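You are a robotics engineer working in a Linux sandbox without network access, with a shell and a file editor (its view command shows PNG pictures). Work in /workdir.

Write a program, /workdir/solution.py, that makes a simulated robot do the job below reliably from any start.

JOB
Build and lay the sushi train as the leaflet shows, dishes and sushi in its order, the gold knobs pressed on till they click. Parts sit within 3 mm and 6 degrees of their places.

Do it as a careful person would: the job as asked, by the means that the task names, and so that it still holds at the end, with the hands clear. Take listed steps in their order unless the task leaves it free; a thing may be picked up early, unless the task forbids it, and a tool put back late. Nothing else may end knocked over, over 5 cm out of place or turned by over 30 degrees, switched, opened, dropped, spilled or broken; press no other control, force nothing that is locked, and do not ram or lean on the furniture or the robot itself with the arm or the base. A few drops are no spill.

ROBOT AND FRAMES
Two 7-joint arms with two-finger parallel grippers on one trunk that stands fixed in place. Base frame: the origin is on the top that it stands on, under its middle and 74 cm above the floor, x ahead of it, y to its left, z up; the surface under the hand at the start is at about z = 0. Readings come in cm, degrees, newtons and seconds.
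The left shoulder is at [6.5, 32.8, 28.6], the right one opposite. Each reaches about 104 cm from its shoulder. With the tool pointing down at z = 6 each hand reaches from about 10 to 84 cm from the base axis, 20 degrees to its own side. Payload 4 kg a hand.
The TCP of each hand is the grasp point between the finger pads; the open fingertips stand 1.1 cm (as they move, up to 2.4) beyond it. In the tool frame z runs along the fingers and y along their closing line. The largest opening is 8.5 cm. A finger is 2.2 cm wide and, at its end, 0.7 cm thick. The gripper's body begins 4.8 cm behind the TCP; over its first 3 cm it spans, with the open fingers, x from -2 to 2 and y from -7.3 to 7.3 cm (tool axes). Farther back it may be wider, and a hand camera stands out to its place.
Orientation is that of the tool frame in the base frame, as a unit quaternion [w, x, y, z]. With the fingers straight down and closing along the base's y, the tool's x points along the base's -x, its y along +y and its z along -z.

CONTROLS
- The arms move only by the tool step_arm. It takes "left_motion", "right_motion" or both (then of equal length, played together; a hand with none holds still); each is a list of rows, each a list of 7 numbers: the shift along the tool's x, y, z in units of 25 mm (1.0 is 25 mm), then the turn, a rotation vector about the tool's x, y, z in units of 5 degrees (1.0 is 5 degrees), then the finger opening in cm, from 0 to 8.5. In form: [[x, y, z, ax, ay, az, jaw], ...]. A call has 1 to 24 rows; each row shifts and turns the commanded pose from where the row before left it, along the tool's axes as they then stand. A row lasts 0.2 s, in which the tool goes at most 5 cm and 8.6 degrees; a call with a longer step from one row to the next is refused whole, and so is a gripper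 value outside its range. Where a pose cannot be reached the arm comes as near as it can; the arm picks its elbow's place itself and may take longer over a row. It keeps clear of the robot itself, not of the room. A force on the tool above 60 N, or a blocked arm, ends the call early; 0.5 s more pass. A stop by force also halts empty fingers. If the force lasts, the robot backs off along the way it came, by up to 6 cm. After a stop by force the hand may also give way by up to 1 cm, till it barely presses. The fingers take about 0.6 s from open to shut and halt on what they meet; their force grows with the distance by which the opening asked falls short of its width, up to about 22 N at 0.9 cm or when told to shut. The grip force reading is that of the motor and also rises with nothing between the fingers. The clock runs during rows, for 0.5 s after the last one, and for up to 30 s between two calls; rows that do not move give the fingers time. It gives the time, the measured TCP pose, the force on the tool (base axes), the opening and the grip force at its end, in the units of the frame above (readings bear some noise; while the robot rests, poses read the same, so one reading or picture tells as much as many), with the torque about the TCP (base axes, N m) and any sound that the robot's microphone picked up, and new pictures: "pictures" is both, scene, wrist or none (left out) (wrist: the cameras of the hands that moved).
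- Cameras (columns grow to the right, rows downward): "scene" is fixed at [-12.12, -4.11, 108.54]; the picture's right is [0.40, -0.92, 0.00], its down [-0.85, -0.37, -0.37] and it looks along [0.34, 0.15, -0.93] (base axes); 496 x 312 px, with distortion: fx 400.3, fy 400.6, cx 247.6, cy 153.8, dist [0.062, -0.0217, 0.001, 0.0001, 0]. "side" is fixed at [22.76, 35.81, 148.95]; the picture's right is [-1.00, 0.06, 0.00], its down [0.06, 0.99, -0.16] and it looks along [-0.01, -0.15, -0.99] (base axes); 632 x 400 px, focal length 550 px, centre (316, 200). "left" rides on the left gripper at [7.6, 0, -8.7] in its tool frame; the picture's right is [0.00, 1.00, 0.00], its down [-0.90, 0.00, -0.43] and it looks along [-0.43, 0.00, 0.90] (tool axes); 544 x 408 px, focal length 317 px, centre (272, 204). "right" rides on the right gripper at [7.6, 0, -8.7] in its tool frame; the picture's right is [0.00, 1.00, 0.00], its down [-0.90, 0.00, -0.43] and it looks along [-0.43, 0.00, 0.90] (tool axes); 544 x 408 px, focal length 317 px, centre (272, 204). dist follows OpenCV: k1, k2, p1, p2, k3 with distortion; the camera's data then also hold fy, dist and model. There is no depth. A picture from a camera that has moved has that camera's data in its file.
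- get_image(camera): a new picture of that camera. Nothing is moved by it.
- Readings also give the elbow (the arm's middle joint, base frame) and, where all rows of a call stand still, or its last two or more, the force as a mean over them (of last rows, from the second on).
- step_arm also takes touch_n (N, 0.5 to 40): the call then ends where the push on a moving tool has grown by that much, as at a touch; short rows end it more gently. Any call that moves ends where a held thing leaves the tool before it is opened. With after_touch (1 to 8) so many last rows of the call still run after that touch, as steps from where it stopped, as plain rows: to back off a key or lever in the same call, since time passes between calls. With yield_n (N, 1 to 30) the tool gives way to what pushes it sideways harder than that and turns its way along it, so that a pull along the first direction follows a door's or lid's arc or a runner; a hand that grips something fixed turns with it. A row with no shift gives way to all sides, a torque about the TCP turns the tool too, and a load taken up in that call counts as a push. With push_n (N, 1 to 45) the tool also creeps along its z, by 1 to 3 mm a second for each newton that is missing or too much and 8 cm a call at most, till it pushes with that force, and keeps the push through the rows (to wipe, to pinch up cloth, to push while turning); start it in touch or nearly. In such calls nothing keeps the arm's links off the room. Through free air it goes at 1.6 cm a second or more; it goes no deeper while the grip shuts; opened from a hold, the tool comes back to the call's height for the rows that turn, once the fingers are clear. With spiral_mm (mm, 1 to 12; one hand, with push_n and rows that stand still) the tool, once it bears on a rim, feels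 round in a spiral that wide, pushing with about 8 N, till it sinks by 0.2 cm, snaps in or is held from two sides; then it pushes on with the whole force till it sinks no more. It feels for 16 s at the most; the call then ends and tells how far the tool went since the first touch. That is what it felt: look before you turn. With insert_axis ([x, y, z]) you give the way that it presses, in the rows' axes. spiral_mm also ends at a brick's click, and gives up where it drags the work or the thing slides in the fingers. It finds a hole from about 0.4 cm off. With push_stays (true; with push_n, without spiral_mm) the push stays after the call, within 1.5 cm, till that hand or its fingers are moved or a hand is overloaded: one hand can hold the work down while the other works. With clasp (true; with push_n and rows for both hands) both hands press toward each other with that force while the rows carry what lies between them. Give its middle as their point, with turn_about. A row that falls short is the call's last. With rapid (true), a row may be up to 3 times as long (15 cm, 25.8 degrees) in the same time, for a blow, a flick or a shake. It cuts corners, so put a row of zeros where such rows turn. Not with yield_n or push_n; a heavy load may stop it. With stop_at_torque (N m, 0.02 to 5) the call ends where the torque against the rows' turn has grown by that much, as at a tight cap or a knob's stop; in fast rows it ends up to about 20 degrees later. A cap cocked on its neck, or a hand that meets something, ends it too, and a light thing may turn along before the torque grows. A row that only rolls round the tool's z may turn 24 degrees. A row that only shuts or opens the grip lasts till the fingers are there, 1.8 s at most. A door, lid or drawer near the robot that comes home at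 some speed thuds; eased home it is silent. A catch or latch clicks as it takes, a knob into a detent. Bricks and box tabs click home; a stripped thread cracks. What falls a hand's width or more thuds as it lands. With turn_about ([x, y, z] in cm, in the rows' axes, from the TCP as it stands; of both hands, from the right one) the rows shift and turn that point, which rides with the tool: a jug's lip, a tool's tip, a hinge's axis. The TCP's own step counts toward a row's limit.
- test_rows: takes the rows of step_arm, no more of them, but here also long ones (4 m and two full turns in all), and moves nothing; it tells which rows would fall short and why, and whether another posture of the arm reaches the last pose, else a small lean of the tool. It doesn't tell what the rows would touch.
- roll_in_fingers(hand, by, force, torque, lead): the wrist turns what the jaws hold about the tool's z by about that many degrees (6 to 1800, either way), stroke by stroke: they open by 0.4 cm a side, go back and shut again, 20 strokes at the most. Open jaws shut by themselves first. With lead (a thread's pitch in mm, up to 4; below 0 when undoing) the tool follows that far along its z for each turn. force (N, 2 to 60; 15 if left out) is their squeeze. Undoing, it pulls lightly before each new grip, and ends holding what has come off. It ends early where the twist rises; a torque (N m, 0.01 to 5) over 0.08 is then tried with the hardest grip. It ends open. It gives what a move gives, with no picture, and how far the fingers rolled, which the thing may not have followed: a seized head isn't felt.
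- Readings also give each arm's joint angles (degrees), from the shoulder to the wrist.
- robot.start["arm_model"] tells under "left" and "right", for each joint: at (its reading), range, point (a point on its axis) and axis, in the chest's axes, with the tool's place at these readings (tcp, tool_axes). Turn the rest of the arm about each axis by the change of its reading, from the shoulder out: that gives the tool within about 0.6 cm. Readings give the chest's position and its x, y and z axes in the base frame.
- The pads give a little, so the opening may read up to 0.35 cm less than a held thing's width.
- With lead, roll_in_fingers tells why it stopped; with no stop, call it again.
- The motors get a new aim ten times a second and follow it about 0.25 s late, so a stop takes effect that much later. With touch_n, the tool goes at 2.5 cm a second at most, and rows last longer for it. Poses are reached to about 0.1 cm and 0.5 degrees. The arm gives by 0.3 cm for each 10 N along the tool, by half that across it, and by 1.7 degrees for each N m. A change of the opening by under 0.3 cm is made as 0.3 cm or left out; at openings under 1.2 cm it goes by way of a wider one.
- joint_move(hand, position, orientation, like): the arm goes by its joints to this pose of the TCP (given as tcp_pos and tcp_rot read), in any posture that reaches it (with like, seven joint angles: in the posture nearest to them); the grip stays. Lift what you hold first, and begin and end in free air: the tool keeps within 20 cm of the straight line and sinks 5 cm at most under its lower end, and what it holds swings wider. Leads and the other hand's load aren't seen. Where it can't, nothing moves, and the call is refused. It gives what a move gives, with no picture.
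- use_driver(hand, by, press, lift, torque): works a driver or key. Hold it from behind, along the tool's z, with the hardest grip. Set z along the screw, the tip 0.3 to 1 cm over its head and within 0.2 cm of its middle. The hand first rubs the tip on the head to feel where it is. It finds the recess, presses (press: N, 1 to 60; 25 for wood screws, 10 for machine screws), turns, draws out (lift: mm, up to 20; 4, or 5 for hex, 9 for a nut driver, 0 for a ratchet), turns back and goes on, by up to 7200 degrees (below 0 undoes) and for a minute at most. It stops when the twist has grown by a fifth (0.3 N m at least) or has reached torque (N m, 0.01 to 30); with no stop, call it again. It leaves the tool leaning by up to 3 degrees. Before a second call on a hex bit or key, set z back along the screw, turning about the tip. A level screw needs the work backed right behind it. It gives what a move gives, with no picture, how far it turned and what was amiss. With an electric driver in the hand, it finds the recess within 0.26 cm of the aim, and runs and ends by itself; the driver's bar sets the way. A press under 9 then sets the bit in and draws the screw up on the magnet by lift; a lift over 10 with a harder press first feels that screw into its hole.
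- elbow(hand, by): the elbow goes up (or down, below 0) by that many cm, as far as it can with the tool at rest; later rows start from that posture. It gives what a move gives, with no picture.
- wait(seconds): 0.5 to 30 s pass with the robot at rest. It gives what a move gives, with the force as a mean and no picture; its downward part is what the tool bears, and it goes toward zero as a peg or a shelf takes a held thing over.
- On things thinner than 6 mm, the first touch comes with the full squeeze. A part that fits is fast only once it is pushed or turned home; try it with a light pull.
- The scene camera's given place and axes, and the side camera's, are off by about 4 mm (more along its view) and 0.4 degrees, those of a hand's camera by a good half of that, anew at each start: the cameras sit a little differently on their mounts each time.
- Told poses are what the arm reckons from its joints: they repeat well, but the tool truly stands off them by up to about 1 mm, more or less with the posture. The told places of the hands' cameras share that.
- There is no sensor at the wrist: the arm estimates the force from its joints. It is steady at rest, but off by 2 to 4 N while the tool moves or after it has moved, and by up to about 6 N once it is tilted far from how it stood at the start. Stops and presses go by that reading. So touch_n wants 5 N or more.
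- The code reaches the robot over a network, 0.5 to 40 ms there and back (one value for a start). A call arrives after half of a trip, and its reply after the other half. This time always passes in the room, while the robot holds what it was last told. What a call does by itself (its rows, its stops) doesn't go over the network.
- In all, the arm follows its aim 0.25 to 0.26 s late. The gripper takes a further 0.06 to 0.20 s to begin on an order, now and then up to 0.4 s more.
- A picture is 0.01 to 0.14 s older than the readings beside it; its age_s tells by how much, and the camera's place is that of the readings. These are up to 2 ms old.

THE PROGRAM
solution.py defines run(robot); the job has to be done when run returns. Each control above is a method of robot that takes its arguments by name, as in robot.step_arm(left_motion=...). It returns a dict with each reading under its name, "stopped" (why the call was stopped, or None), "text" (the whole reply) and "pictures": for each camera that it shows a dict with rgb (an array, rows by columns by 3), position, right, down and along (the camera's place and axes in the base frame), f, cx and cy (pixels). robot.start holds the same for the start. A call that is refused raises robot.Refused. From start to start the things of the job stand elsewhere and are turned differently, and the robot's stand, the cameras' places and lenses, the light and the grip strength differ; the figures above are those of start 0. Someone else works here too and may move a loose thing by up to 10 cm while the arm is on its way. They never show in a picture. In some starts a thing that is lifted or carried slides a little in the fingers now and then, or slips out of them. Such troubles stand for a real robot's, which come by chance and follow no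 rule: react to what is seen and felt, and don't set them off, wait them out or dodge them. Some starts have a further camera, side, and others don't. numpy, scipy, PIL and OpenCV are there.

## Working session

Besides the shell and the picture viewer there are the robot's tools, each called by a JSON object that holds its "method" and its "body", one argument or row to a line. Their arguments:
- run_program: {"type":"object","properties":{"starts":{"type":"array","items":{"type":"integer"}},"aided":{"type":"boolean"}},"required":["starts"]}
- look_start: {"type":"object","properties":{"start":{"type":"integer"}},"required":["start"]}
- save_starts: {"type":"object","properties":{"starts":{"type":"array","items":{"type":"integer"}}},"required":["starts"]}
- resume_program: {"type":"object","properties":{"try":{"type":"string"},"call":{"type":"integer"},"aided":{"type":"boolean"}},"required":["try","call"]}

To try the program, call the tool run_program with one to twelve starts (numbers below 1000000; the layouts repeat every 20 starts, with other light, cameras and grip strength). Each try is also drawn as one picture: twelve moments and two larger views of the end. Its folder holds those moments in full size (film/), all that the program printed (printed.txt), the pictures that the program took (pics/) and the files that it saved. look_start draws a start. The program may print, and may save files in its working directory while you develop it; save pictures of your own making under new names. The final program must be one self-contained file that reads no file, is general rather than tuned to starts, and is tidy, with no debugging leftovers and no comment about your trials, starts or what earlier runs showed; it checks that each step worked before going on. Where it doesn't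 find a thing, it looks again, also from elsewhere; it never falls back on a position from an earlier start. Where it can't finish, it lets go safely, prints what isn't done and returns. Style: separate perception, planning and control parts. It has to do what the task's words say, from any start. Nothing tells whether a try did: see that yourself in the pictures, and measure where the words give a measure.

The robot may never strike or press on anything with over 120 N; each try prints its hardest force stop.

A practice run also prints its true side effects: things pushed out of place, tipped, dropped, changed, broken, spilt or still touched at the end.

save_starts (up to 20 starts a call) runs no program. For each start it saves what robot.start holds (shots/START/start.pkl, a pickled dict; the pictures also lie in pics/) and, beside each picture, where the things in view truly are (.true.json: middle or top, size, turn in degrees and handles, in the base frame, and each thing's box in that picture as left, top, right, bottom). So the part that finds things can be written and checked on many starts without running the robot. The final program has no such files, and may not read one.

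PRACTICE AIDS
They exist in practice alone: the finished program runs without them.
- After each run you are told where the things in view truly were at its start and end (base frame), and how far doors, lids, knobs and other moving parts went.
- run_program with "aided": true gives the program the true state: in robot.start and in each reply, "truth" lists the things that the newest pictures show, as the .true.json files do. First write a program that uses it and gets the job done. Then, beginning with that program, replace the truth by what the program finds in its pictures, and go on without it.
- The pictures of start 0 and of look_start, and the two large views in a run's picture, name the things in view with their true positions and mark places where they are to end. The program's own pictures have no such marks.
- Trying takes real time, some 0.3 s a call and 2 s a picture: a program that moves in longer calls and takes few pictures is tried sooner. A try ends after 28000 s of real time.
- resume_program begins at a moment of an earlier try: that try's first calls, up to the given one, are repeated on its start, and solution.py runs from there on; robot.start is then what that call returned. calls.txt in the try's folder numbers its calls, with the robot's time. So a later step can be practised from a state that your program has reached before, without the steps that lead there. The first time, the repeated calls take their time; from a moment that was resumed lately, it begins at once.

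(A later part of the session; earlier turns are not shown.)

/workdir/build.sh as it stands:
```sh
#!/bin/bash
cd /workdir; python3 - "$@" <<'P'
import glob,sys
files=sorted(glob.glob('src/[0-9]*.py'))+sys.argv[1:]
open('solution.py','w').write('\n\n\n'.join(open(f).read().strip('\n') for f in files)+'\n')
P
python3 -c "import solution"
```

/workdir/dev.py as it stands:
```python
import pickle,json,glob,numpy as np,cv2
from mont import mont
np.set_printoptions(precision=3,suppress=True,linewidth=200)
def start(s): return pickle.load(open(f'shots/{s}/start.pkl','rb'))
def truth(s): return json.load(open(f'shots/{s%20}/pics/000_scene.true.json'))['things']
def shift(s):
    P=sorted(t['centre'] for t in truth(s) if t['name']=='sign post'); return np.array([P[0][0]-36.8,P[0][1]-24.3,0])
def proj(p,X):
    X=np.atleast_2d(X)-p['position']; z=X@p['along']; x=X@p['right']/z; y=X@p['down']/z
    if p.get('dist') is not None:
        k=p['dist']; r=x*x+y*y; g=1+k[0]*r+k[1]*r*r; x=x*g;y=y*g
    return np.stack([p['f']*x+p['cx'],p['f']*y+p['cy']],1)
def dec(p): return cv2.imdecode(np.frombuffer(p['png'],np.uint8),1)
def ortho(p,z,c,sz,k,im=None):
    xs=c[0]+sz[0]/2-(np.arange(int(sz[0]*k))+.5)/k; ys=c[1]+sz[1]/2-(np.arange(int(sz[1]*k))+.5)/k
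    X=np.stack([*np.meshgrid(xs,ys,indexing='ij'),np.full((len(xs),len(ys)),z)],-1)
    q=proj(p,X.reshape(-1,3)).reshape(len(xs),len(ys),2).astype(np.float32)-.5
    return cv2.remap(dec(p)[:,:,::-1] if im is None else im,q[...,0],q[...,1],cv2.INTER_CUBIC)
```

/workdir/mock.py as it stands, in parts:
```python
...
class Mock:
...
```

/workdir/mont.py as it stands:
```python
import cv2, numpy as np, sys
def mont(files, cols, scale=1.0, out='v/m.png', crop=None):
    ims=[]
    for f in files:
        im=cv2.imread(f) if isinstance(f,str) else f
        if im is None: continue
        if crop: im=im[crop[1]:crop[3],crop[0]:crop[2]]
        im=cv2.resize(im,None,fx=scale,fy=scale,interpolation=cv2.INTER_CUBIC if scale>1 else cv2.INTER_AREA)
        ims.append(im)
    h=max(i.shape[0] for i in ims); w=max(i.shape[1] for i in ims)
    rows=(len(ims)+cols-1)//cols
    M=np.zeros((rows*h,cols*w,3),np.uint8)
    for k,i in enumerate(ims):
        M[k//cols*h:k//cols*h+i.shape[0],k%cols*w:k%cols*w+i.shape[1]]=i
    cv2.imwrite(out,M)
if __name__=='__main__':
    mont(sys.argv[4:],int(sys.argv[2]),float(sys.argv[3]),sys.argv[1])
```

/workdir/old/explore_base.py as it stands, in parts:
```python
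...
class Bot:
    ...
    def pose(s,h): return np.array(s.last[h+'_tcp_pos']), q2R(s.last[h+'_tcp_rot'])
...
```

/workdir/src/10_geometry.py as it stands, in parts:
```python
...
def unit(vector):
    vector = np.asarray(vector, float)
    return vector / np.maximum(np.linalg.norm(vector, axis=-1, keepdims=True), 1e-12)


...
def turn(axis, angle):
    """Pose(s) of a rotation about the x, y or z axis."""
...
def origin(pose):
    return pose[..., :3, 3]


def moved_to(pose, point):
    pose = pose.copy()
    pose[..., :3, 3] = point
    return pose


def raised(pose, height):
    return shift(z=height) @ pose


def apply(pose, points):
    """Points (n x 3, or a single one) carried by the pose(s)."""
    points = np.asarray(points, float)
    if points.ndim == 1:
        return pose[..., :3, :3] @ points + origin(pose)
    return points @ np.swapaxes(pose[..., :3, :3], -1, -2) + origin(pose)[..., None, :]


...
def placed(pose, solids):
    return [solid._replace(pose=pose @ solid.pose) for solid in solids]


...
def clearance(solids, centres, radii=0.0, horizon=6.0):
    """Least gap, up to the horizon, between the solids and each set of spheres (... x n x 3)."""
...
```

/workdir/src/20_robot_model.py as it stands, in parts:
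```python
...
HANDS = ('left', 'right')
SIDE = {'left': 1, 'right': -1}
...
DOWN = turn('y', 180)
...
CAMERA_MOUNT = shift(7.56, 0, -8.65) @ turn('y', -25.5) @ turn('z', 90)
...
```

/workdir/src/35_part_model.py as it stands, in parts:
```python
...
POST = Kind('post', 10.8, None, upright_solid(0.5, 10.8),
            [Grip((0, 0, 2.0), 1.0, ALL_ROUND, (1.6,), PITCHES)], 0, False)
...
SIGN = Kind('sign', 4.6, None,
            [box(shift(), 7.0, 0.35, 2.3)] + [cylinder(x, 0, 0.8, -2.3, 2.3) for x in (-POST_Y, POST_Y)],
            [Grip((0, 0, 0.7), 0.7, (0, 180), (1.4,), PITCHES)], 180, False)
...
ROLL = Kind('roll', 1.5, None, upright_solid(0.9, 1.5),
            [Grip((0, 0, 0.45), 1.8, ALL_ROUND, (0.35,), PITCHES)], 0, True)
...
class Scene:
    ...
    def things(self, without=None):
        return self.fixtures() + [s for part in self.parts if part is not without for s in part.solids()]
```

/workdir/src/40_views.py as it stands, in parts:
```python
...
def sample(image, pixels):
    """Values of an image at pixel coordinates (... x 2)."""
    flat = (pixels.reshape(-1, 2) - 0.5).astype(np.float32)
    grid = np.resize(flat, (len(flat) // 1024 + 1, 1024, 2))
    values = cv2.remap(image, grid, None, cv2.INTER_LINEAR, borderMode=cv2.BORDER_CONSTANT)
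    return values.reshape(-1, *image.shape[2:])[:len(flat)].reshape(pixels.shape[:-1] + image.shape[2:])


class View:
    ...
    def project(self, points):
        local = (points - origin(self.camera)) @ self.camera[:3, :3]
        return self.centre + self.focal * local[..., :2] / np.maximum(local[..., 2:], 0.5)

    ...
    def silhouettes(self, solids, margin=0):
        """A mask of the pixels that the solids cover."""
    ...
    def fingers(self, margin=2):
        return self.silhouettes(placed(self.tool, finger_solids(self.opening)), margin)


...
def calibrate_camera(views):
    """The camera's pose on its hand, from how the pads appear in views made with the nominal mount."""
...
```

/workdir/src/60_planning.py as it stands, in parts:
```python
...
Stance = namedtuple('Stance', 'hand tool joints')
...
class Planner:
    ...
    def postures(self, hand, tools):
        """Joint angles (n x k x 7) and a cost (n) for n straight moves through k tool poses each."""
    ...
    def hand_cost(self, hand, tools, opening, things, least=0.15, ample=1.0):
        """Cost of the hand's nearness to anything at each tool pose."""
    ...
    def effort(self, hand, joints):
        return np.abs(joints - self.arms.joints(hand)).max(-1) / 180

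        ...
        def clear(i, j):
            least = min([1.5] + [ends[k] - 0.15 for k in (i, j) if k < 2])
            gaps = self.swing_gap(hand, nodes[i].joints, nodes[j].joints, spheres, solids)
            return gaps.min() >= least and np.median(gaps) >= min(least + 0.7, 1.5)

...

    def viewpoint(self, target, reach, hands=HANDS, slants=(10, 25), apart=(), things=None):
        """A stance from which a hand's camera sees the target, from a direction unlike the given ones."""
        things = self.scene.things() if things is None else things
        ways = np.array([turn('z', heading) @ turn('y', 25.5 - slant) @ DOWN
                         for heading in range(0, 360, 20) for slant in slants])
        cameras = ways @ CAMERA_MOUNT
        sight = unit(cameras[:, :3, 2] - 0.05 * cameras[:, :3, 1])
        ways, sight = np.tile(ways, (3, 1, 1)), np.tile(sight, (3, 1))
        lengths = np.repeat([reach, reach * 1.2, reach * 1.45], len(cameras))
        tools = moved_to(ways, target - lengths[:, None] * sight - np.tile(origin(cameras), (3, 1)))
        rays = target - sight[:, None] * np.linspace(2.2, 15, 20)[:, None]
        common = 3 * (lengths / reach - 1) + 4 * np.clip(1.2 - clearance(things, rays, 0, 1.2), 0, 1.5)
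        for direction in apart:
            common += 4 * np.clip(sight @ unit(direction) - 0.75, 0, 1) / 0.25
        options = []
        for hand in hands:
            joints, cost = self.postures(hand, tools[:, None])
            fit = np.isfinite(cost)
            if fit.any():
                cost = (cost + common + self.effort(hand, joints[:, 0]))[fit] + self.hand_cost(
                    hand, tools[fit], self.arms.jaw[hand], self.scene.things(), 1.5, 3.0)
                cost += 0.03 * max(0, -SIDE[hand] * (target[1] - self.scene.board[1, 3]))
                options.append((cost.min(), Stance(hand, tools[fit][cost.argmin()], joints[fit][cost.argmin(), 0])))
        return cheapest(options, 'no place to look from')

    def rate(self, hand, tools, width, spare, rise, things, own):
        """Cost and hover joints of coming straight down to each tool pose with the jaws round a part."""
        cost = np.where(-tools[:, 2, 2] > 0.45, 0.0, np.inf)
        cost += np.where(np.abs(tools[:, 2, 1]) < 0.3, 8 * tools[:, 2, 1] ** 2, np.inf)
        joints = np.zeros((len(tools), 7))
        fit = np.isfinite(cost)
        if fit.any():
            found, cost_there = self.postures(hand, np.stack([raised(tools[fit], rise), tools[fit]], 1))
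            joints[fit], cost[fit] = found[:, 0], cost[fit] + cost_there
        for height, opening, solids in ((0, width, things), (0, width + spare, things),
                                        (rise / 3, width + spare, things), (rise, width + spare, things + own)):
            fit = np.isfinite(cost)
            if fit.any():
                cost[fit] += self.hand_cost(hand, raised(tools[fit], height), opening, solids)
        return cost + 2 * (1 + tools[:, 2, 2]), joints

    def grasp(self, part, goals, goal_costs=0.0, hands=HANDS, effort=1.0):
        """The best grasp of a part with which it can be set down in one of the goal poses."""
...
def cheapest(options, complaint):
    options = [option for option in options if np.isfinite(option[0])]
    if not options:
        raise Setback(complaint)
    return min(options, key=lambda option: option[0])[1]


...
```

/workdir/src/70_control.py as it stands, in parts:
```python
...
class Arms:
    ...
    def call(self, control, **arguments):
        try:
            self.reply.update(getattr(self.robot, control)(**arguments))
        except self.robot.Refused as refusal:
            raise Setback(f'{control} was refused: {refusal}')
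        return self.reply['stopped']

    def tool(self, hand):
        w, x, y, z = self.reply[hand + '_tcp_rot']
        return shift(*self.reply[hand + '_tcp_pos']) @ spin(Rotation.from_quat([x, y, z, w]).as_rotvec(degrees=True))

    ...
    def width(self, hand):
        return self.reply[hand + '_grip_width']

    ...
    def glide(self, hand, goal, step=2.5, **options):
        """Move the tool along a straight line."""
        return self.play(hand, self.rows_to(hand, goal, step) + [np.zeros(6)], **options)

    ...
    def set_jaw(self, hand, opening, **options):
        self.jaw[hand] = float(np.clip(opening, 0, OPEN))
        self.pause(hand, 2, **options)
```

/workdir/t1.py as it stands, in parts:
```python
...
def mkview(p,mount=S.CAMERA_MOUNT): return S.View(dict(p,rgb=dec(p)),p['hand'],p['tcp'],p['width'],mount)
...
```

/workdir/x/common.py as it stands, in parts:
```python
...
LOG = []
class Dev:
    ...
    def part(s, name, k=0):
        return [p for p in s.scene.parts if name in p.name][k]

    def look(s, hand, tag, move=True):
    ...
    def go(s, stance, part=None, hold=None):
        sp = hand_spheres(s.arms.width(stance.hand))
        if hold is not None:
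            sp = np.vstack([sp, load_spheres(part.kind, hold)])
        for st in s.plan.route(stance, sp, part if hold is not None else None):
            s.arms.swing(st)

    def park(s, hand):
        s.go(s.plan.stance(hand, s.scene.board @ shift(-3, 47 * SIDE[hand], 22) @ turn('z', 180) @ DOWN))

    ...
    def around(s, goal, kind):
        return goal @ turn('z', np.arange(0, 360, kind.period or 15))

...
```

```bash
cd /workdir && head -6 runs/010_start1/printed.txt | cut -c1-200; python3 -c "
from dev import *
L=pickle.load(open('runs/010_start1/log.pkl','rb'))
print([p['tag'] for p in L])
A=[np.rot90(dec(p)[140:280,202:342,::-1],2).copy() for p in L if p['tag'].split()[0] in ('side','under')]
B=[dec(p)[170:350,182:362,::-1] for p in L if p['tag'].split()[0] in ('above','pressed')]+[dec(p)[120:300,182:362,::-1] for p in L if p['tag'].split()[0] in ('placed')]
g=lambda a:(255*(a/255.)**.7).astype(np.uint8)
mont([g(a) for a in A]+[cv2.resize(g(b),(140,140),interpolation=cv2.INTER_AREA) for b in B],6,2.3,'v/m.png')
"
```

```text
grip knob [32.39, 14.77, 4.5] F [0.3, -0.4, 0.4] w 1.99 None t 133.4
  probe 0 0 0 err [-0.03  0.  ] dz -1.2 [0.1 0.4 0.6] STOP
  probe 0.15 0 0 err [ 0.05 -0.01] dz -1.25 [ 1.6 -0.9  1.8] STOP
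  probe 0 0.25 0 err [-0.02 -0.05] dz -1.32 [0.6 0.4 4.2] in
press [34.03, 3.7, 17.71] F [1.7, -1.1, -0.4] w 1.96 stopped in row 20 (left hand): the force on the tool changed t 178.3
   dz -1.6260700832538646 ['stopped', 'text', 'clock', 'left_tcp_pos', 'left_tcp_rot', 'left_contact_force', 'left_torque', 'left_grip_width', 'left_gripper_force', 'left_joint angles', 'left_elbow', 
['hover knob', 'side knob', 'under knob', 'above knob', 'pressed', 'placed knob', 'hover white footed dish', 'side white footed dish', 'under white footed dish', 'above white footed dish', 'placed white footed dish', 'hover seaweed roll', 'side seaweed roll', 'under seaweed roll', 'above seaweed roll', 'placed seaweed roll', 'hover carrot nigiri', 'side carrot nigiri', 'under carrot nigiri', 'above carrot nigiri', 'placed carrot nigiri']
```

View /workdir/v/m.png

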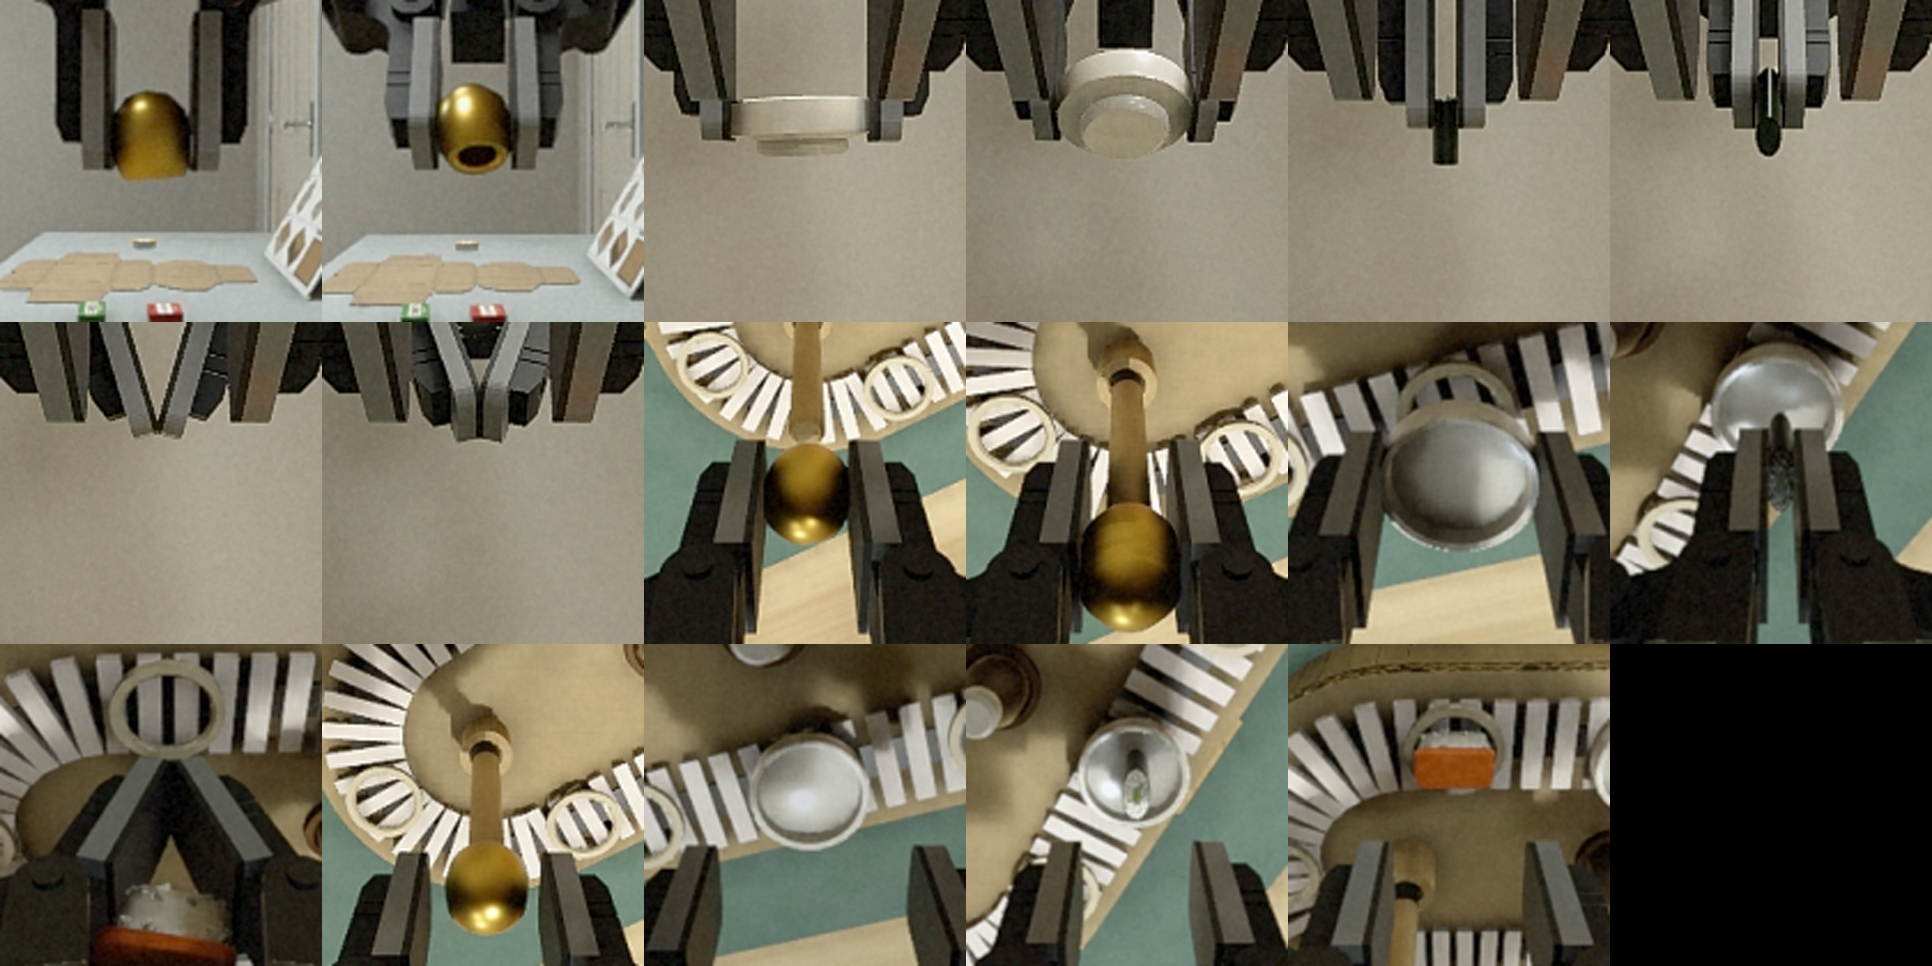

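```bash
cd /workdir && tail -22 runs/010_start1/calls.txt | tr '\n' ';'; ls runs/010_start1/film; python3 -c "
from dev import *
L=pickle.load(open('runs/010_start1/log.pkl','rb'))
for p in L[11:]: print(p['tag'],p['hand'],p['width'],p['tcp'],[(t['centre'],t['tilt'],t['size']) for t in p['truth'] if 'carrot' in t['name'] or 'roll' in t['name']])
g=lambda a:(255*(a/255.)**.7).astype(np.uint8)
mont([g(dec(L[i])[:,:,::-1]) for i in (16,17,19)],3,1.1,'v/m.png')
"
```

```text
144 301.9 s step_arm;145 303.0 s step_arm;146 304.4 s step_arm;147 307.8 s joint_move;148 310.3 s joint_move;149 311.0 s step_arm;150 313.7 s step_arm;151 315.0 s step_arm;152 316.5 s step_arm;153 321.7 s joint_move;154 327.9 s joint_move;155 328.6 s step_arm;156 330.4 s step_arm;157 331.1 s step_arm;158 332.7 s step_arm;159 338.4 s joint_move;160 347.6 s joint_move;161 348.9 s joint_move;162 349.6 s step_arm;163 350.5 s step_arm;164 351.6 s step_arm;165 352.8 s step_arm;00_120s.png
01_137s.png
02_145s.png
03_167s.png
04_189s.png
05_201s.png
06_229s.png
07_242s.png
08_269s.png
09_301s.png
10_322s.png
11_353s.png
hover seaweed roll right 3.44 [ 43.6  -40.79  10.04] [([28.7, -26.3, 2.5], 0, [2.3, 1.3, 1.6]), ([43.6, -40.8, 2.5], 0, [1.8, 1.8, 1.5])]
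side seaweed roll left 2.6 [ 34.01 -15.12  23.29] [([28.7, -26.3, 2.5], 0, [2.3, 1.3, 1.6]), ([34.0, -22.0, 20.9], 1, [1.8, 1.8, 1.5])]
under seaweed roll left 2.6 [ 34.01 -15.13  23.27] [([28.7, -26.3, 2.5], 0, [2.3, 1.3, 1.6]), ([34.0, -22.5, 21.4], 34, [1.8, 1.8, 1.5])]
above seaweed roll right 0.64 [28.6  -3.98 12.17] [([28.7, -26.3, 2.5], 0, [2.3, 1.3, 1.6]), ([28.6, -3.9, 9.6], 1, [1.8, 1.8, 1.5])]
placed seaweed roll right 2.49 [28.61 -3.92 15.38] [([28.7, -26.3, 2.5], 0, [2.3, 1.3, 1.6]), ([28.5, -3.9, 7.8], 0, [1.8, 1.8, 1.5])]
hover carrot nigiri right 3.89 [ 29.02 -26.42  10.05] [([28.7, -26.3, 2.5], 0, [2.3, 1.3, 1.6]), ([28.5, -3.9, 7.8], 0, [1.8, 1.8, 1.5])]
side carrot nigiri left 2.6 [ 33.93 -15.26  23.25] [([34.0, -21.6, 25.2], 11, [2.3, 1.3, 1.6]), ([28.5, -3.9, 7.8], 0, [1.8, 1.8, 1.5])]
under carrot nigiri left 2.6 [ 33.94 -15.27  23.25] [([34.0, -24.6, 25.2], 39, [2.3, 1.3, 1.6]), ([28.5, -3.9, 7.8], 0, [1.8, 1.8, 1.5])]
above carrot nigiri right 2.44 [28.25 -9.97 11.62] [([28.4, -10.0, 13.4], 16, [2.3, 1.3, 1.6]), ([28.5, -3.9, 7.8], 0, [1.8, 1.8, 1.5])]
placed carrot nigiri right 3.05 [28.08 -9.96 14.54] [([28.5, -10.0, 7.0], 0, [2.3, 1.3, 1.6]), ([28.5, -3.9, 7.8], 0, [1.8, 1.8, 1.5])]
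```

View /workdir/v/m.png

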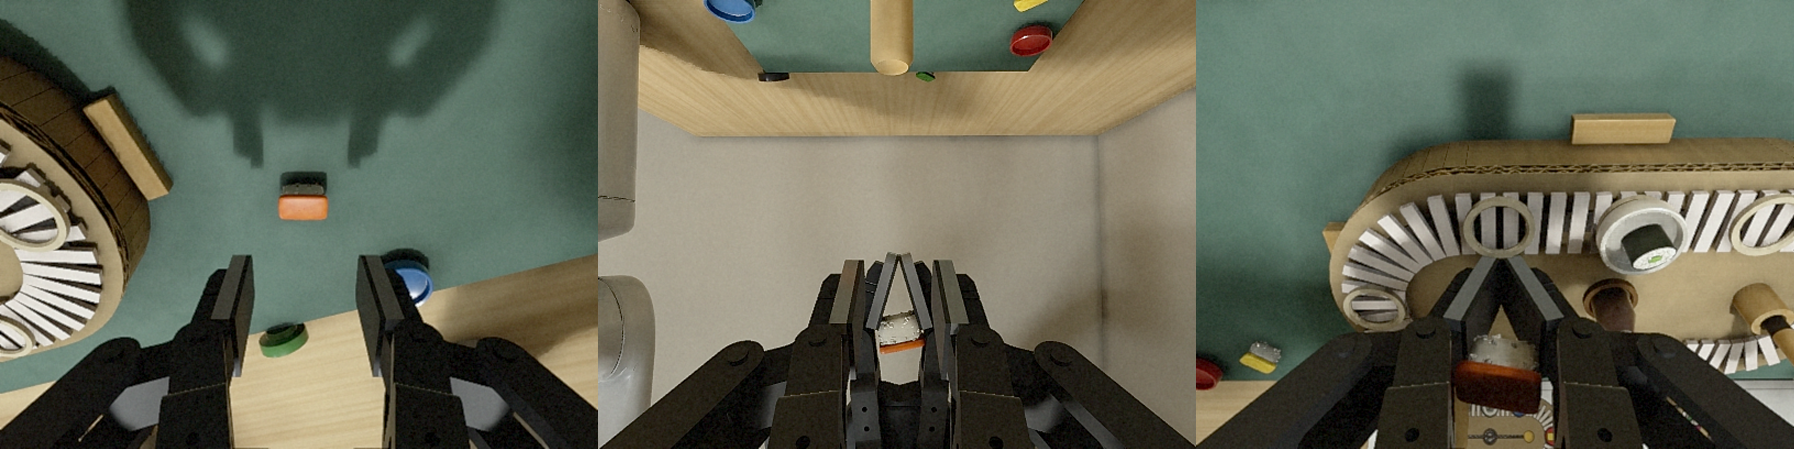

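```bash
cd /workdir
python3 -c "
from dev import *
for s in range(20):
  T=truth(s); print(s,shift(s)[:2],len(T),[t['name'][:9] for t in T if t['tilt']>3], [t['name'][:9] for t in T if t['foot_top_z'][0]<1 and t['tilt']<3])
"
cat > x/e5.py <<'EOF'
def run(robot):
    truth = robot.start['truth']
    P = sorted(t['centre'] for t in truth if t['name'] == 'sign post')
    d = Dev(robot, (P[0][0] - 3, P[0][1] - 28.3), truth); a = d.arms; sc = d.scene; h = 'right'
    n = [k for k in range(20) if np.allclose(json.load(open(f'/workdir/shots/{k}/pics/000_scene.true.json'))['things'][0]['centre'], truth[0]['centre'], atol=.11)][0]
    k = {0: 0, 5: 1, 6: 2, 7: 3}[n]
    for g in HANDS:
        d.mount[g] = calibrate_camera([d.look(g, 'start', False)])
    for g in HANDS:
        T = a.tool(g)
        if T[2, 3] > 24: a.glide(g, moved_to(T, [*T[:2, 3], 24]), 4)
    for name, gi, sq in (('roll', 0, (0.12, 0.22, 0.32, 0.5)[k]), ('egg', 0, (.1, .2, .4, 1.3)[k]), ('beet', 1, (.1, .2, .4, 0.8)[k])):
        p = d.part(name); p.kind = p.kind._replace(grips=[p.kind.grips[gi]._replace(depths=(0.3,))])
        g = d.plan.grasp(p, d.around(p.pose, p.kind), hands=(h,))
        a.set_jaw(h, g.opening); d.go(g.hover); d.look(h, 'hover ' + p.name)
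        a.glide(h, g.tool, 1.5); a.set_jaw(h, g.width - sq); print(name, 'sq', sq, 'w', a.width(h), 'gf', a.reply[h + '_gripper_force'], end=' | ')
        a.glide(h, raised(g.tool, 9), 2); a.glide(h, raised(g.tool, 9) @ turn('z', 40) @ shift(0, 0, -5)); a.glide(h, raised(g.tool, 4)); a.call('wait', seconds=4)
        d.look(h, 'held ' + p.name)
        print('w', a.width(h), 'gf', a.reply[h + '_gripper_force'], [(np.array(t['centre']) - origin(a.tool(h) @ g.hold), t['tilt']) for t in a.reply['truth'] if name in t['name']])
        a.glide(h, raised(g.tool, 0.05), 1); a.set_jaw(h, g.opening); a.glide(h, raised(g.tool, 5))
    d.look(h, 'end')
EOF
./build.sh x/common.py x/e5.py && for s in 0 5 6 7; do python3 mock.py $s | tail -1; done
```

```text
0 [ 0. 10.] 16 ['blue foot', 'black foo'] []
1 [0. 0.] 16 ['green foo', 'black foo'] ['cucumber ']
2 [ 0. 10.] 16 ['red post ', 'slip-on s', 'red foote', 'blue foot'] []
3 [0. 0.] 16 ['mini soy ', 'red post ', 'carrot ni', 'seaweed r'] ['red post ']
4 [-5. 15.] 16 ['slip-on s', 'blue foot', 'green foo'] []
5 [-5.  0.] 16 [] ['egg nigir']
6 [ 0. -5.] 16 ['black foo'] []
7 [0. 0.] 16 ['red foote', 'green foo'] ['mini soy ', 'red post ']
8 [0. 0.] 16 [] ['mini soy ']
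9 [ 0. 15.] 16 ['green foo'] ['mini soy ']
10 [0. 0.] 16 ['slip-on s', 'red foote', 'black foo'] ['mini soy ', 'red post ', 'egg nigir']
11 [0. 0.] 16 ['red post ', 'blue foot', 'cucumber '] []
12 [0. 0.] 16 ['slip-on s', 'egg nigir'] ['red post ', 'seaweed r']
13 [0. 0.] 16 ['mini soy ', 'red post ', 'slip-on s'] ['red post ', 'black foo']
14 [-5.  0.] 16 ['blue foot', 'black foo'] []
15 [0. 0.] 16 ['red foote'] []
16 [0. 0.] 16 [] ['black foo', 'cucumber ']
17 [-5.  5.] 16 ['red post ', 'egg nigir', 'seaweed r', 'black foo'] ['mini soy ', 'cucumber ']
18 [0. 0.] 16 ['mini soy ', 'red post ', 'egg nigir', 'green foo', 'black foo'] ['blue foot']
19 [0. 0.] 16 ['red foote'] ['egg nigir']
calls 42 pics 7 clock 67.18474236043116 cpu 0.32704687118530273
roll sq 0.22 w 1.58 gf 0.1 | w 1.58 gf 0.1 [(array([ 0.,  0., -4.]), 0)]
calls 42 pics 7 clock 67.31760674545541 cpu 0.4058537483215332
calls 42 pics 7 clock 63.68824558004667 cpu 0.3102731704711914
Traceback (most recent call last):
  File "/workdir/mock.py", line 36, in <module>
    m=Mock(int(sys.argv[1])); os.makedirs('/tmp/mock',exist_ok=True); os.chdir('/tmp/mock'); t=time.time(); S.run(m); print('calls',m.calls,'pics',m.pics,'clock',m.r['clock'],'cpu',time.time()-t)
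                                                                                                            ~~~~~^^^
  File "/workdir/solution.py", line 953, in run
    g = d.plan.grasp(p, d.around(p.pose, p.kind), hands=(h,))
  File "/workdir/solution.py", line 745, in grasp
    raise Setback(f'no way to grasp the {part.name}')
solution.Setback: no way to grasp the egg nigiri
```

```bash
cd /workdir && sed -i 's/{0: 0, 5: 1,/{0: 0, 15: 1,/' x/e5.py && ./build.sh x/common.py x/e5.py && python3 mock.py 15 | tail -1
```

```text
calls 42 pics 7 clock 65.82155597506828 cpu 0.5004842281341553
```

{"method": "run_program", "body": {
  "starts": [0,15,6,7],
  "aided": true
}}

```text
start 0: the program ran to its end; ended at 75 s after 42 calls; force stops 0; side effects: none; picture: runs/011_start0/film.png
truly, at the start (base frame, cm): mini soy flask middle [22.0, 12.5, 3.5], turned 50.0 degrees; sign post middle [36.8, 40.5, 7.1], turned -90.0 degrees; red post sleeve middle [40.2, 43.0, 3.2], turned 179.0 degrees; sign post middle [36.8, 34.3, 7.1], turned -90.0 degrees; red post sleeve middle [33.7, 44.8, 3.2], turned 67.0 degrees; slip-on sushi sign middle [46.1, 43.0, 4.0], turned -104.0 degrees; red footed dish middle [31.9, -26.0, 2.4], turned 104.0 degrees; egg nigiri middle [38.8, -21.7, 2.5], turned -145.0 degrees; blue footed dish middle [17.5, -0.4, 1.1], turned -70.0 degrees; carrot nigiri middle [46.7, -7.0, 2.5], turned 169.0 degrees; white footed dish middle [37.8, -14.7, 2.4], turned -131.0 degrees; seaweed roll middle [48.4, -28.8, 2.5], turned -65.0 degrees; green footed dish middle [24.3, -14.0, 2.4], turned -7.0 degrees; beetroot nigiri middle [43.9, -16.0, 2.5], turned -13.0 degrees; black footed dish middle [18.1, -18.9, 1.7], turned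 -149.0 degrees; cucumber nigiri middle [43.5, -28.9, 2.5], turned 76.0 degrees
truly, at the end (base frame, cm): mini soy flask middle [22.0, 12.5, 3.5], turned 50.0 degrees; sign post middle [36.8, 40.5, 7.1], turned -90.0 degrees; red post sleeve middle [40.2, 43.0, 3.2], turned 179.0 degrees; sign post middle [36.8, 34.3, 7.1], turned -90.0 degrees; red post sleeve middle [33.7, 44.8, 3.2], turned 67.0 degrees; slip-on sushi sign middle [46.1, 43.0, 4.0], turned -104.0 degrees; red footed dish middle [31.9, -26.0, 2.4], turned 104.0 degrees; egg nigiri middle [38.9, -21.6, 2.5], turned -145.0 degrees; blue footed dish middle [17.5, -0.4, 1.1], turned -70.0 degrees; carrot nigiri middle [46.7, -7.0, 2.5], turned 169.0 degrees; white footed dish middle [37.8, -14.7, 2.4], turned -131.0 degrees; seaweed roll middle [48.5, -28.8, 2.5], turned -66.0 degrees; green footed dish middle [24.3, -14.0, 2.4], turned -7.0 degrees; beetroot nigiri middle [43.9, -16.0, 2.5], turned -13.0 degrees; black footed dish middle [18.1, -18.9, 1.7], turned -150.0 degrees; cucumber nigiri middle [43.5, -28.9, 2.5], turned 76.0 degrees
roll sq 0.12 w 1.69 gf 0.1 | w 1.69 gf 0.0 [(array([ 0.06,  0.04, -3.93]), 0)]
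egg sq 0.1 w 1.25 gf 1.0 | w 1.25 gf 0.9 [(array([ 0.1 ,  0.1 , -0.01]), 0)]
beet sq 0.1 w 2.29 gf 0.8 | w 2.29 gf 1.3 [(array([ 0.04, -0.01,  0.04]), 0)]

start 15: the program ran to its end; ended at 72 s after 42 calls; force stops 0; side effects: none; picture: runs/011_start15/film.png
truly, at the start (base frame, cm): mini soy flask middle [20.5, 6.7, 3.5], turned 30.0 degrees; sign post middle [36.8, 30.5, 7.1], turned -90.0 degrees; red post sleeve middle [29.0, 25.6, 3.2], turned -142.0 degrees; sign post middle [36.8, 24.3, 7.1], turned -90.0 degrees; red post sleeve middle [38.1, 34.0, 3.2], turned -116.0 degrees; slip-on sushi sign middle [47.5, 29.7, 4.0], turned -84.0 degrees; red footed dish middle [34.0, -44.3, 1.1], turned -160.0 degrees; egg nigiri middle [48.0, -36.1, 2.5], turned -110.0 degrees; blue footed dish middle [20.1, -7.8, 2.4], turned -55.0 degrees; carrot nigiri middle [47.7, 1.3, 2.5], turned 13.0 degrees; white footed dish middle [32.8, -24.5, 2.4], turned -90.0 degrees; seaweed roll middle [48.0, -41.5, 2.5], turned 87.0 degrees; green footed dish middle [27.2, -41.1, 2.4], turned -102.0 degrees; beetroot nigiri middle [43.9, -13.3, 2.5], turned 126.0 degrees; black footed dish middle [21.6, -28.9, 2.4], turned 115.0 degrees; cucumber nigiri middle [36.6, -38.9, 2.5], turned 156.0 degrees
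truly, at the end (base frame, cm): mini soy flask middle [20.5, 6.7, 3.5], turned 30.0 degrees; sign post middle [36.8, 30.5, 7.1], turned -90.0 degrees; red post sleeve middle [29.0, 25.6, 3.2], turned -142.0 degrees; sign post middle [36.8, 24.3, 7.1], turned -90.0 degrees; red post sleeve middle [38.1, 34.0, 3.2], turned -116.0 degrees; slip-on sushi sign middle [47.5, 29.7, 4.0], turned -84.0 degrees; red footed dish middle [34.0, -44.3, 1.1], turned -160.0 degrees; blue footed dish middle [20.1, -7.8, 2.4], turned -55.0 degrees; carrot nigiri middle [47.7, 1.3, 2.5], turned 13.0 degrees; white footed dish middle [32.8, -24.5, 2.4], turned -90.0 degrees; green footed dish middle [27.2, -41.1, 2.4], turned -102.0 degrees; beetroot nigiri middle [43.9, -13.5, 2.5], turned 126.0 degrees; black footed dish middle [21.6, -28.9, 2.4], turned 115.0 degrees; cucumber nigiri middle [36.6, -38.9, 2.5], turned 156.0 degrees; gold post knob middle [43.4, 14.4, 2.8], turned -124.0 degrees; gold post knob middle [45.9, 6.1, 2.8], turned -2.0 degrees
roll sq 0.22 w 1.63 gf 1.2 | w 1.63 gf 1.6 [(array([-0.07, -0.  , -0.01]), 1)]
egg sq 0.2 w 1.25 gf 3.9 | w 1.25 gf 3.6 [(array([ 0.01,  0.08, -0.02]), 1)]
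beet sq 0.2 w 2.27 gf 4.2 | w 2.27 gf 4.0 [(array([ 0.07, -0.04, -0.02]), 0)]

start 6: the program ran to its end; ended at 74 s after 42 calls; force stops 0; side effects: none; picture: runs/011_start6/film.png
truly, at the start (base frame, cm): mini soy flask middle [28.7, 20.5, 3.5], turned -112.0 degrees; sign post middle [36.8, 25.5, 7.1], turned -90.0 degrees; red post sleeve middle [33.7, 16.1, 3.2], turned -113.0 degrees; sign post middle [36.8, 19.3, 7.1], turned -90.0 degrees; red post sleeve middle [33.7, 20.1, 3.2], turned 37.0 degrees; slip-on sushi sign middle [47.2, 21.0, 4.0], turned -132.0 degrees; red footed dish middle [46.8, -38.4, 2.4], turned 60.0 degrees; egg nigiri middle [47.5, -45.4, 2.5], turned -53.0 degrees; blue footed dish middle [19.0, -30.9, 2.4], turned 139.0 degrees; carrot nigiri middle [46.1, -20.0, 2.5], turned 154.0 degrees; white footed dish middle [33.1, -31.2, 2.4], turned 21.0 degrees; seaweed roll middle [41.6, -43.8, 2.5], turned -4.0 degrees; green footed dish middle [23.5, -46.0, 2.4], turned -4.0 degrees; beetroot nigiri middle [45.6, -7.7, 2.5], turned 151.0 degrees; black footed dish middle [18.1, -22.9, 1.7], turned -81.0 degrees; cucumber nigiri middle [30.2, -46.4, 2.5], turned 163.0 degrees
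truly, at the end (base frame, cm): mini soy flask middle [28.7, 20.5, 3.5], turned -112.0 degrees; sign post middle [36.8, 25.5, 7.1], turned -90.0 degrees; red post sleeve middle [33.7, 16.1, 3.2], turned -113.0 degrees; sign post middle [36.8, 19.3, 7.1], turned -90.0 degrees; red post sleeve middle [33.7, 20.1, 3.2], turned 37.0 degrees; slip-on sushi sign middle [47.2, 21.0, 4.0], turned -132.0 degrees; red footed dish middle [46.8, -38.4, 2.4], turned 60.0 degrees; egg nigiri middle [47.5, -45.5, 2.5], turned -53.0 degrees; blue footed dish middle [19.0, -30.9, 2.4], turned 139.0 degrees; carrot nigiri middle [46.1, -20.0, 2.5], turned 154.0 degrees; white footed dish middle [33.1, -31.2, 2.4], turned 21.0 degrees; seaweed roll middle [41.7, -43.9, 2.5], turned -6.0 degrees; green footed dish middle [23.5, -46.0, 2.4], turned -4.0 degrees; beetroot nigiri middle [45.6, -7.7, 2.5], turned 152.0 degrees; black footed dish middle [18.1, -22.9, 1.7], turned -80.0 degrees; cucumber nigiri middle [30.2, -46.4, 2.5], turned 163.0 degrees
roll sq 0.32 w 1.52 gf 3.0 | w 1.52 gf 3.3 [(array([-0.01, -0.03, -0.06]), 0)]
egg sq 0.4 w 1.21 gf 17.1 | w 1.21 gf 16.7 [(array([ 0.04, -0.12, -0.05]), 1)]
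beet sq 0.4 w 2.22 gf 17.5 | w 2.22 gf 17.8 [(array([ 0.02,  0.03, -0.04]), 0)]

start 7: the program ran to its end; ended at 68 s after 42 calls; force stops 0; side effects: none; picture: runs/011_start7/film.png
truly, at the start (base frame, cm): mini soy flask middle [17.7, -4.4, 1.8], turned -116.0 degrees; sign post middle [36.8, 30.5, 7.1], turned -90.0 degrees; red post sleeve middle [32.1, 25.5, 3.2], turned -74.0 degrees; sign post middle [36.8, 24.3, 7.1], turned -90.0 degrees; red post sleeve middle [30.5, 36.7, 1.5], turned -41.0 degrees; slip-on sushi sign middle [47.2, 27.6, 4.0], turned 49.0 degrees; red footed dish middle [49.5, -33.4, 1.7], turned -67.0 degrees; egg nigiri middle [29.5, -40.9, 2.5], turned 114.0 degrees; blue footed dish middle [22.7, 8.4, 2.4], turned -179.0 degrees; carrot nigiri middle [45.5, -1.3, 2.5], turned 168.0 degrees; white footed dish middle [44.9, -11.3, 2.4], turned -170.0 degrees; seaweed roll middle [42.7, -40.5, 2.5], turned -96.0 degrees; green footed dish middle [18.1, -42.9, 1.7], turned 32.0 degrees; beetroot nigiri middle [36.0, -25.8, 2.5], turned 31.0 degrees; black footed dish middle [21.5, -21.2, 2.4], turned -118.0 degrees; cucumber nigiri middle [41.6, -31.5, 2.5], turned -30.0 degrees
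truly, at the end (base frame, cm): mini soy flask middle [17.7, -4.4, 1.8], turned -116.0 degrees; sign post middle [36.8, 30.5, 7.1], turned -90.0 degrees; red post sleeve middle [32.1, 25.5, 3.2], turned -74.0 degrees; sign post middle [36.8, 24.3, 7.1], turned -90.0 degrees; red post sleeve middle [30.5, 36.7, 1.5], turned -41.0 degrees; slip-on sushi sign middle [47.2, 27.6, 4.0], turned 49.0 degrees; egg nigiri middle [29.5, -40.9, 2.5], turned 114.0 degrees; blue footed dish middle [22.7, 8.4, 2.4], turned -179.0 degrees; carrot nigiri middle [45.5, -1.3, 2.5], turned 168.0 degrees; white footed dish middle [44.9, -11.3, 2.4], turned -170.0 degrees; seaweed roll middle [42.7, -40.6, 2.5], turned -96.0 degrees; green footed dish middle [18.1, -42.9, 1.7], turned 31.0 degrees; beetroot nigiri middle [36.0, -25.8, 2.5], turned 31.0 degrees; black footed dish middle [21.5, -21.2, 2.4], turned -118.0 degrees; cucumber nigiri middle [41.6, -31.5, 2.5], turned -30.0 degrees; gold post knob middle [44.9, 4.2, 2.8], turned 125.0 degrees
roll sq 0.5 w 1.52 gf 4.6 | w 1.52 gf 4.6 [(array([ 0.01, -0.  , -0.12]), 1)]
egg sq 1.3 w 1.2 gf 25.6 | w 1.2 gf 25.9 [(array([-0.04, -0.01, -0.01]), 0)]
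beet sq 0.8 w 2.25 gf 19.4 | w 2.25 gf 19.8 [(array([-0.02,  0.01,  0.03]), 1)]
```

```bash
cd /workdir
python3 - <<'EOF'
s=open('src/60_planning.py').read()
old=s[s.index("    def viewpoint("):s.index("    def rate(")]
new='''    def viewpoint(self, target, reach, hands=HANDS, slants=(10, 25), headings=range(0, 360, 20), apart=(), without=None):
        """A stance from which a hand's camera sees the target, from a direction unlike those in apart."""
        heading, slant, stretch = np.array(list(product(headings, slants, (1, 1.2, 1.45)))).T
        tools = turn('z', heading) @ turn('y', 25.5 - slant) @ DOWN
        cameras = tools @ CAMERA_MOUNT
        sight = unit(cameras[:, :3, 2] - 0.05 * cameras[:, :3, 1])
        tools = moved_to(tools, target - (reach * stretch)[:, None] * sight - origin(cameras))
        rays = target - sight[:, None] * np.linspace(2.2, 15, 20)[:, None]
        common = 3 * (stretch - 1) + 4 * np.clip(1.2 - clearance(self.scene.things(without), rays, 0, 1.2), 0, 1.5)
        for direction in apart:
            common += 16 * np.clip(sight @ unit(direction) - 0.75, 0, 1)
        options = []
        for hand in hands:
            joints, cost = self.postures(hand, tools[:, None])
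            fit = np.isfinite(cost)
            if fit.any():
                cost = (cost + common + self.effort(hand, joints[:, 0]))[fit] + self.hand_cost(
                    hand, tools[fit], self.arms.jaw[hand], self.scene.things(), 1.5, 3.0)
                cost += 0.03 * max(0, -SIDE[hand] * (target[1] - self.scene.board[1, 3]))
                options.append((cost.min(), Stance(hand, tools[fit][cost.argmin()], joints[fit][cost.argmin(), 0])))
        return cheapest(options, 'no place to look from')

'''
open('src/60_planning.py','w').write(s.replace(old,new))
EOF
cat > x/e6.py <<'EOF'
SURVEY = (('left', -12, 33), ('left', 10, 33), ('left', -13, 4), ('left', 13, 9), ('right', 13, -9), ('right', 10, -33), ('right', -12, -30))


def run(robot):
    truth = robot.start['truth']
    n = [k for k in range(20) if any(np.allclose(json.load(open(f'/workdir/shots/{k}/pics/000_scene.true.json'))['things'][0]['centre'], t['centre'], atol=.11) and 'flask' in t['name'] for t in truth)][0]
    truth = json.load(open(f'/workdir/shots/{n}/pics/000_scene.true.json'))['things']
    P = sorted(t['centre'] for t in truth if t['name'] == 'sign post')
    d = Dev(robot, (P[0][0] - 3, P[0][1] - 28.3), truth); a = d.arms; sc = d.scene
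    for p, t in zip(sc.parts, truth):
        if t['tilt'] > 45 and p.kind is SIGN: p.pose = p.pose @ turn('x', 90)
    for g in HANDS:
        d.mount[g] = calibrate_camera([d.look(g, 'start', False)])
    for g in HANDS:
        T = a.tool(g)
        if T[2, 3] > 24: a.glide(g, moved_to(T, [*T[:2, 3], 24]), 4)
    d.park('right')
    rng = np.random.default_rng(n)
    for h in HANDS:
        for g, x, y in SURVEY:
            if g == h:
                try:
                    d.go(d.plan.viewpoint(apply(sc.board, [x, y, 1.7]), 29, (h,), (0, 10, 20), (160, 180, 200))); d.look(h, 'survey')
                except Setback as e: print(x, y, e)
        a.set_jaw(h, 4)
        mine = [(p, t) for p, t in zip(sc.parts, truth) if (p.pose[1, 3] > sc.board[1, 3]) == (h == 'left')]
        hard = [m for m in mine if m[1]['tilt'] > 3 or m[0].kind is SIGN]
        easy = [m for m in mine if not any(m[0] is k[0] for k in hard)]
        for p, t in sorted(hard + [easy[k] for k in rng.permutation(len(easy))[:(2 if h == 'left' else 4)]], key=lambda m: m[0].pose[1, 3] * SIDE[h]):
            try:
                c = origin(p.pose); d.go(d.plan.viewpoint(c, 17 + 4 * (p.kind in (SIGN, POST)), (h,), (25,), without=p)); v = d.look(h, p.name)
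                if t['tilt'] > 3:
                    d.go(d.plan.viewpoint(c, 17 + 4 * (p.kind is SIGN), (h,), (20, 40), apart=[c - origin(v.camera)], without=p)); d.look(h, p.name)
            except Setback as e: print(p.name, e)
        if h == 'left': d.park(h)
EOF
./build.sh x/common.py x/e6.py && cat > t2.py <<'EOF'
from mock import *
from t1 import mkview
import os,io
R=np.array([np.array(t['centre'][:2])-shift(s)[:2]-[33.8,-4] for s in range(20) for t in truth(s)]); print(R.min(0),R.max(0))
os.chdir('/tmp/mock'); ims=[]
for n in (2,3,4,6,9,14,17,18):
    S.LOG.clear(); m=Mock(n); S.run(m); print(n,m.calls,m.pics,round(m.r['clock']))
    o=np.array([33.8,-4,0])+shift(n); X=np.stack([*np.meshgrid(np.arange(30,-35,-.5),np.arange(60,-60,-.5),indexing='ij'),np.full((130,240),2.)],-1)+o; cov=0
    for p in S.LOG:
        if p['tag']!='survey': continue
        v=mkview(p); hid=v.fingers()|v.silhouettes(S.placed(S.shift(*o),S.BASE_SOLIDS)); cov=cov+S.sample((~hid).astype(np.float32),v.project(X))
    im=np.stack([np.clip(cov*60,0,255)]*3,-1).astype(np.uint8)
    for r in R: im[int((30-r[0])*2),int((60-r[1])*2)]=(0,0,255)
    ims.append(im)
mont(ims,4,2,'/workdir/v/m.png')
EOF
python3 t2.py
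```

```text
[-24.7 -41.5] [18.1 42.8]Traceback (most recent call last):
  File "/workdir/t2.py", line 7, in <module>
    S.LOG.clear(); m=Mock(n); S.run(m); print(n,m.calls,m.pics,round(m.r['clock']))
                     ~~~~^^^
  File "/workdir/mock.py", line 8, in __init__
    s.start=start(n); s.start['truth']=truth(n); s.r={k:v for k,v in s.start.items()}; s.calls=0; s.pics=0
            ~~~~~^^^
  File "/workdir/dev.py", line 4, in start
    def start(s): return pickle.load(open(f'shots/{s}/start.pkl','rb'))
                                     ~~~~^^^^^^^^^^^^^^^^^^^^^^^^^^^^^
FileNotFoundError: [Errno 2] No such file or directory: 'shots/2/start.pkl'
```

View /workdir/v/m.png

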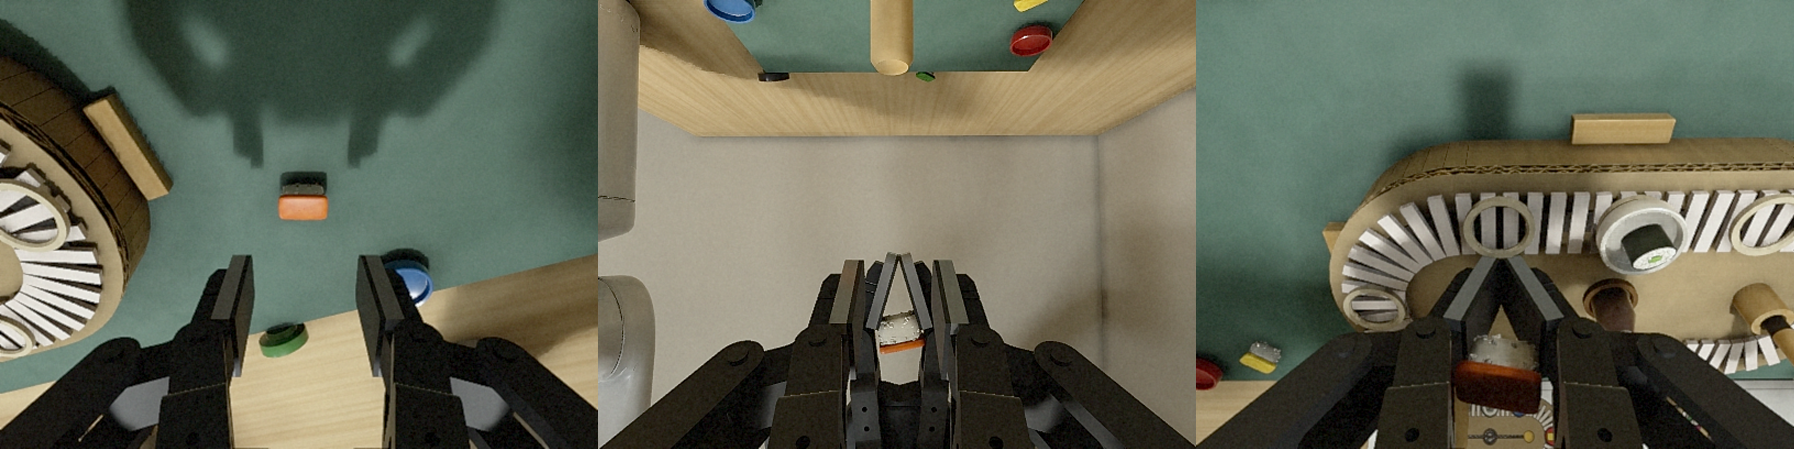

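```bash
cd /workdir && sed -i "s#f'shots/#f'/workdir/shots/#g" dev.py && python3 t2.py
```

```text
[-24.7 -41.5] [18.1 42.8]
blue footed dish no place to look from
2 46 19 91
mini soy flask no place to look from
blue footed dish no place to look from
3 45 19 85
green footed dish no place to look from
4 47 17 87
black footed dish no place to look from
6 35 14 58
9 43 16 86
blue footed dish no place to look from
green footed dish no place to look from
14 37 15 74
mini soy flask no place to look from
green footed dish no place to look from
blue footed dish no place to look from
17 48 19 97
18 56 24 97
```

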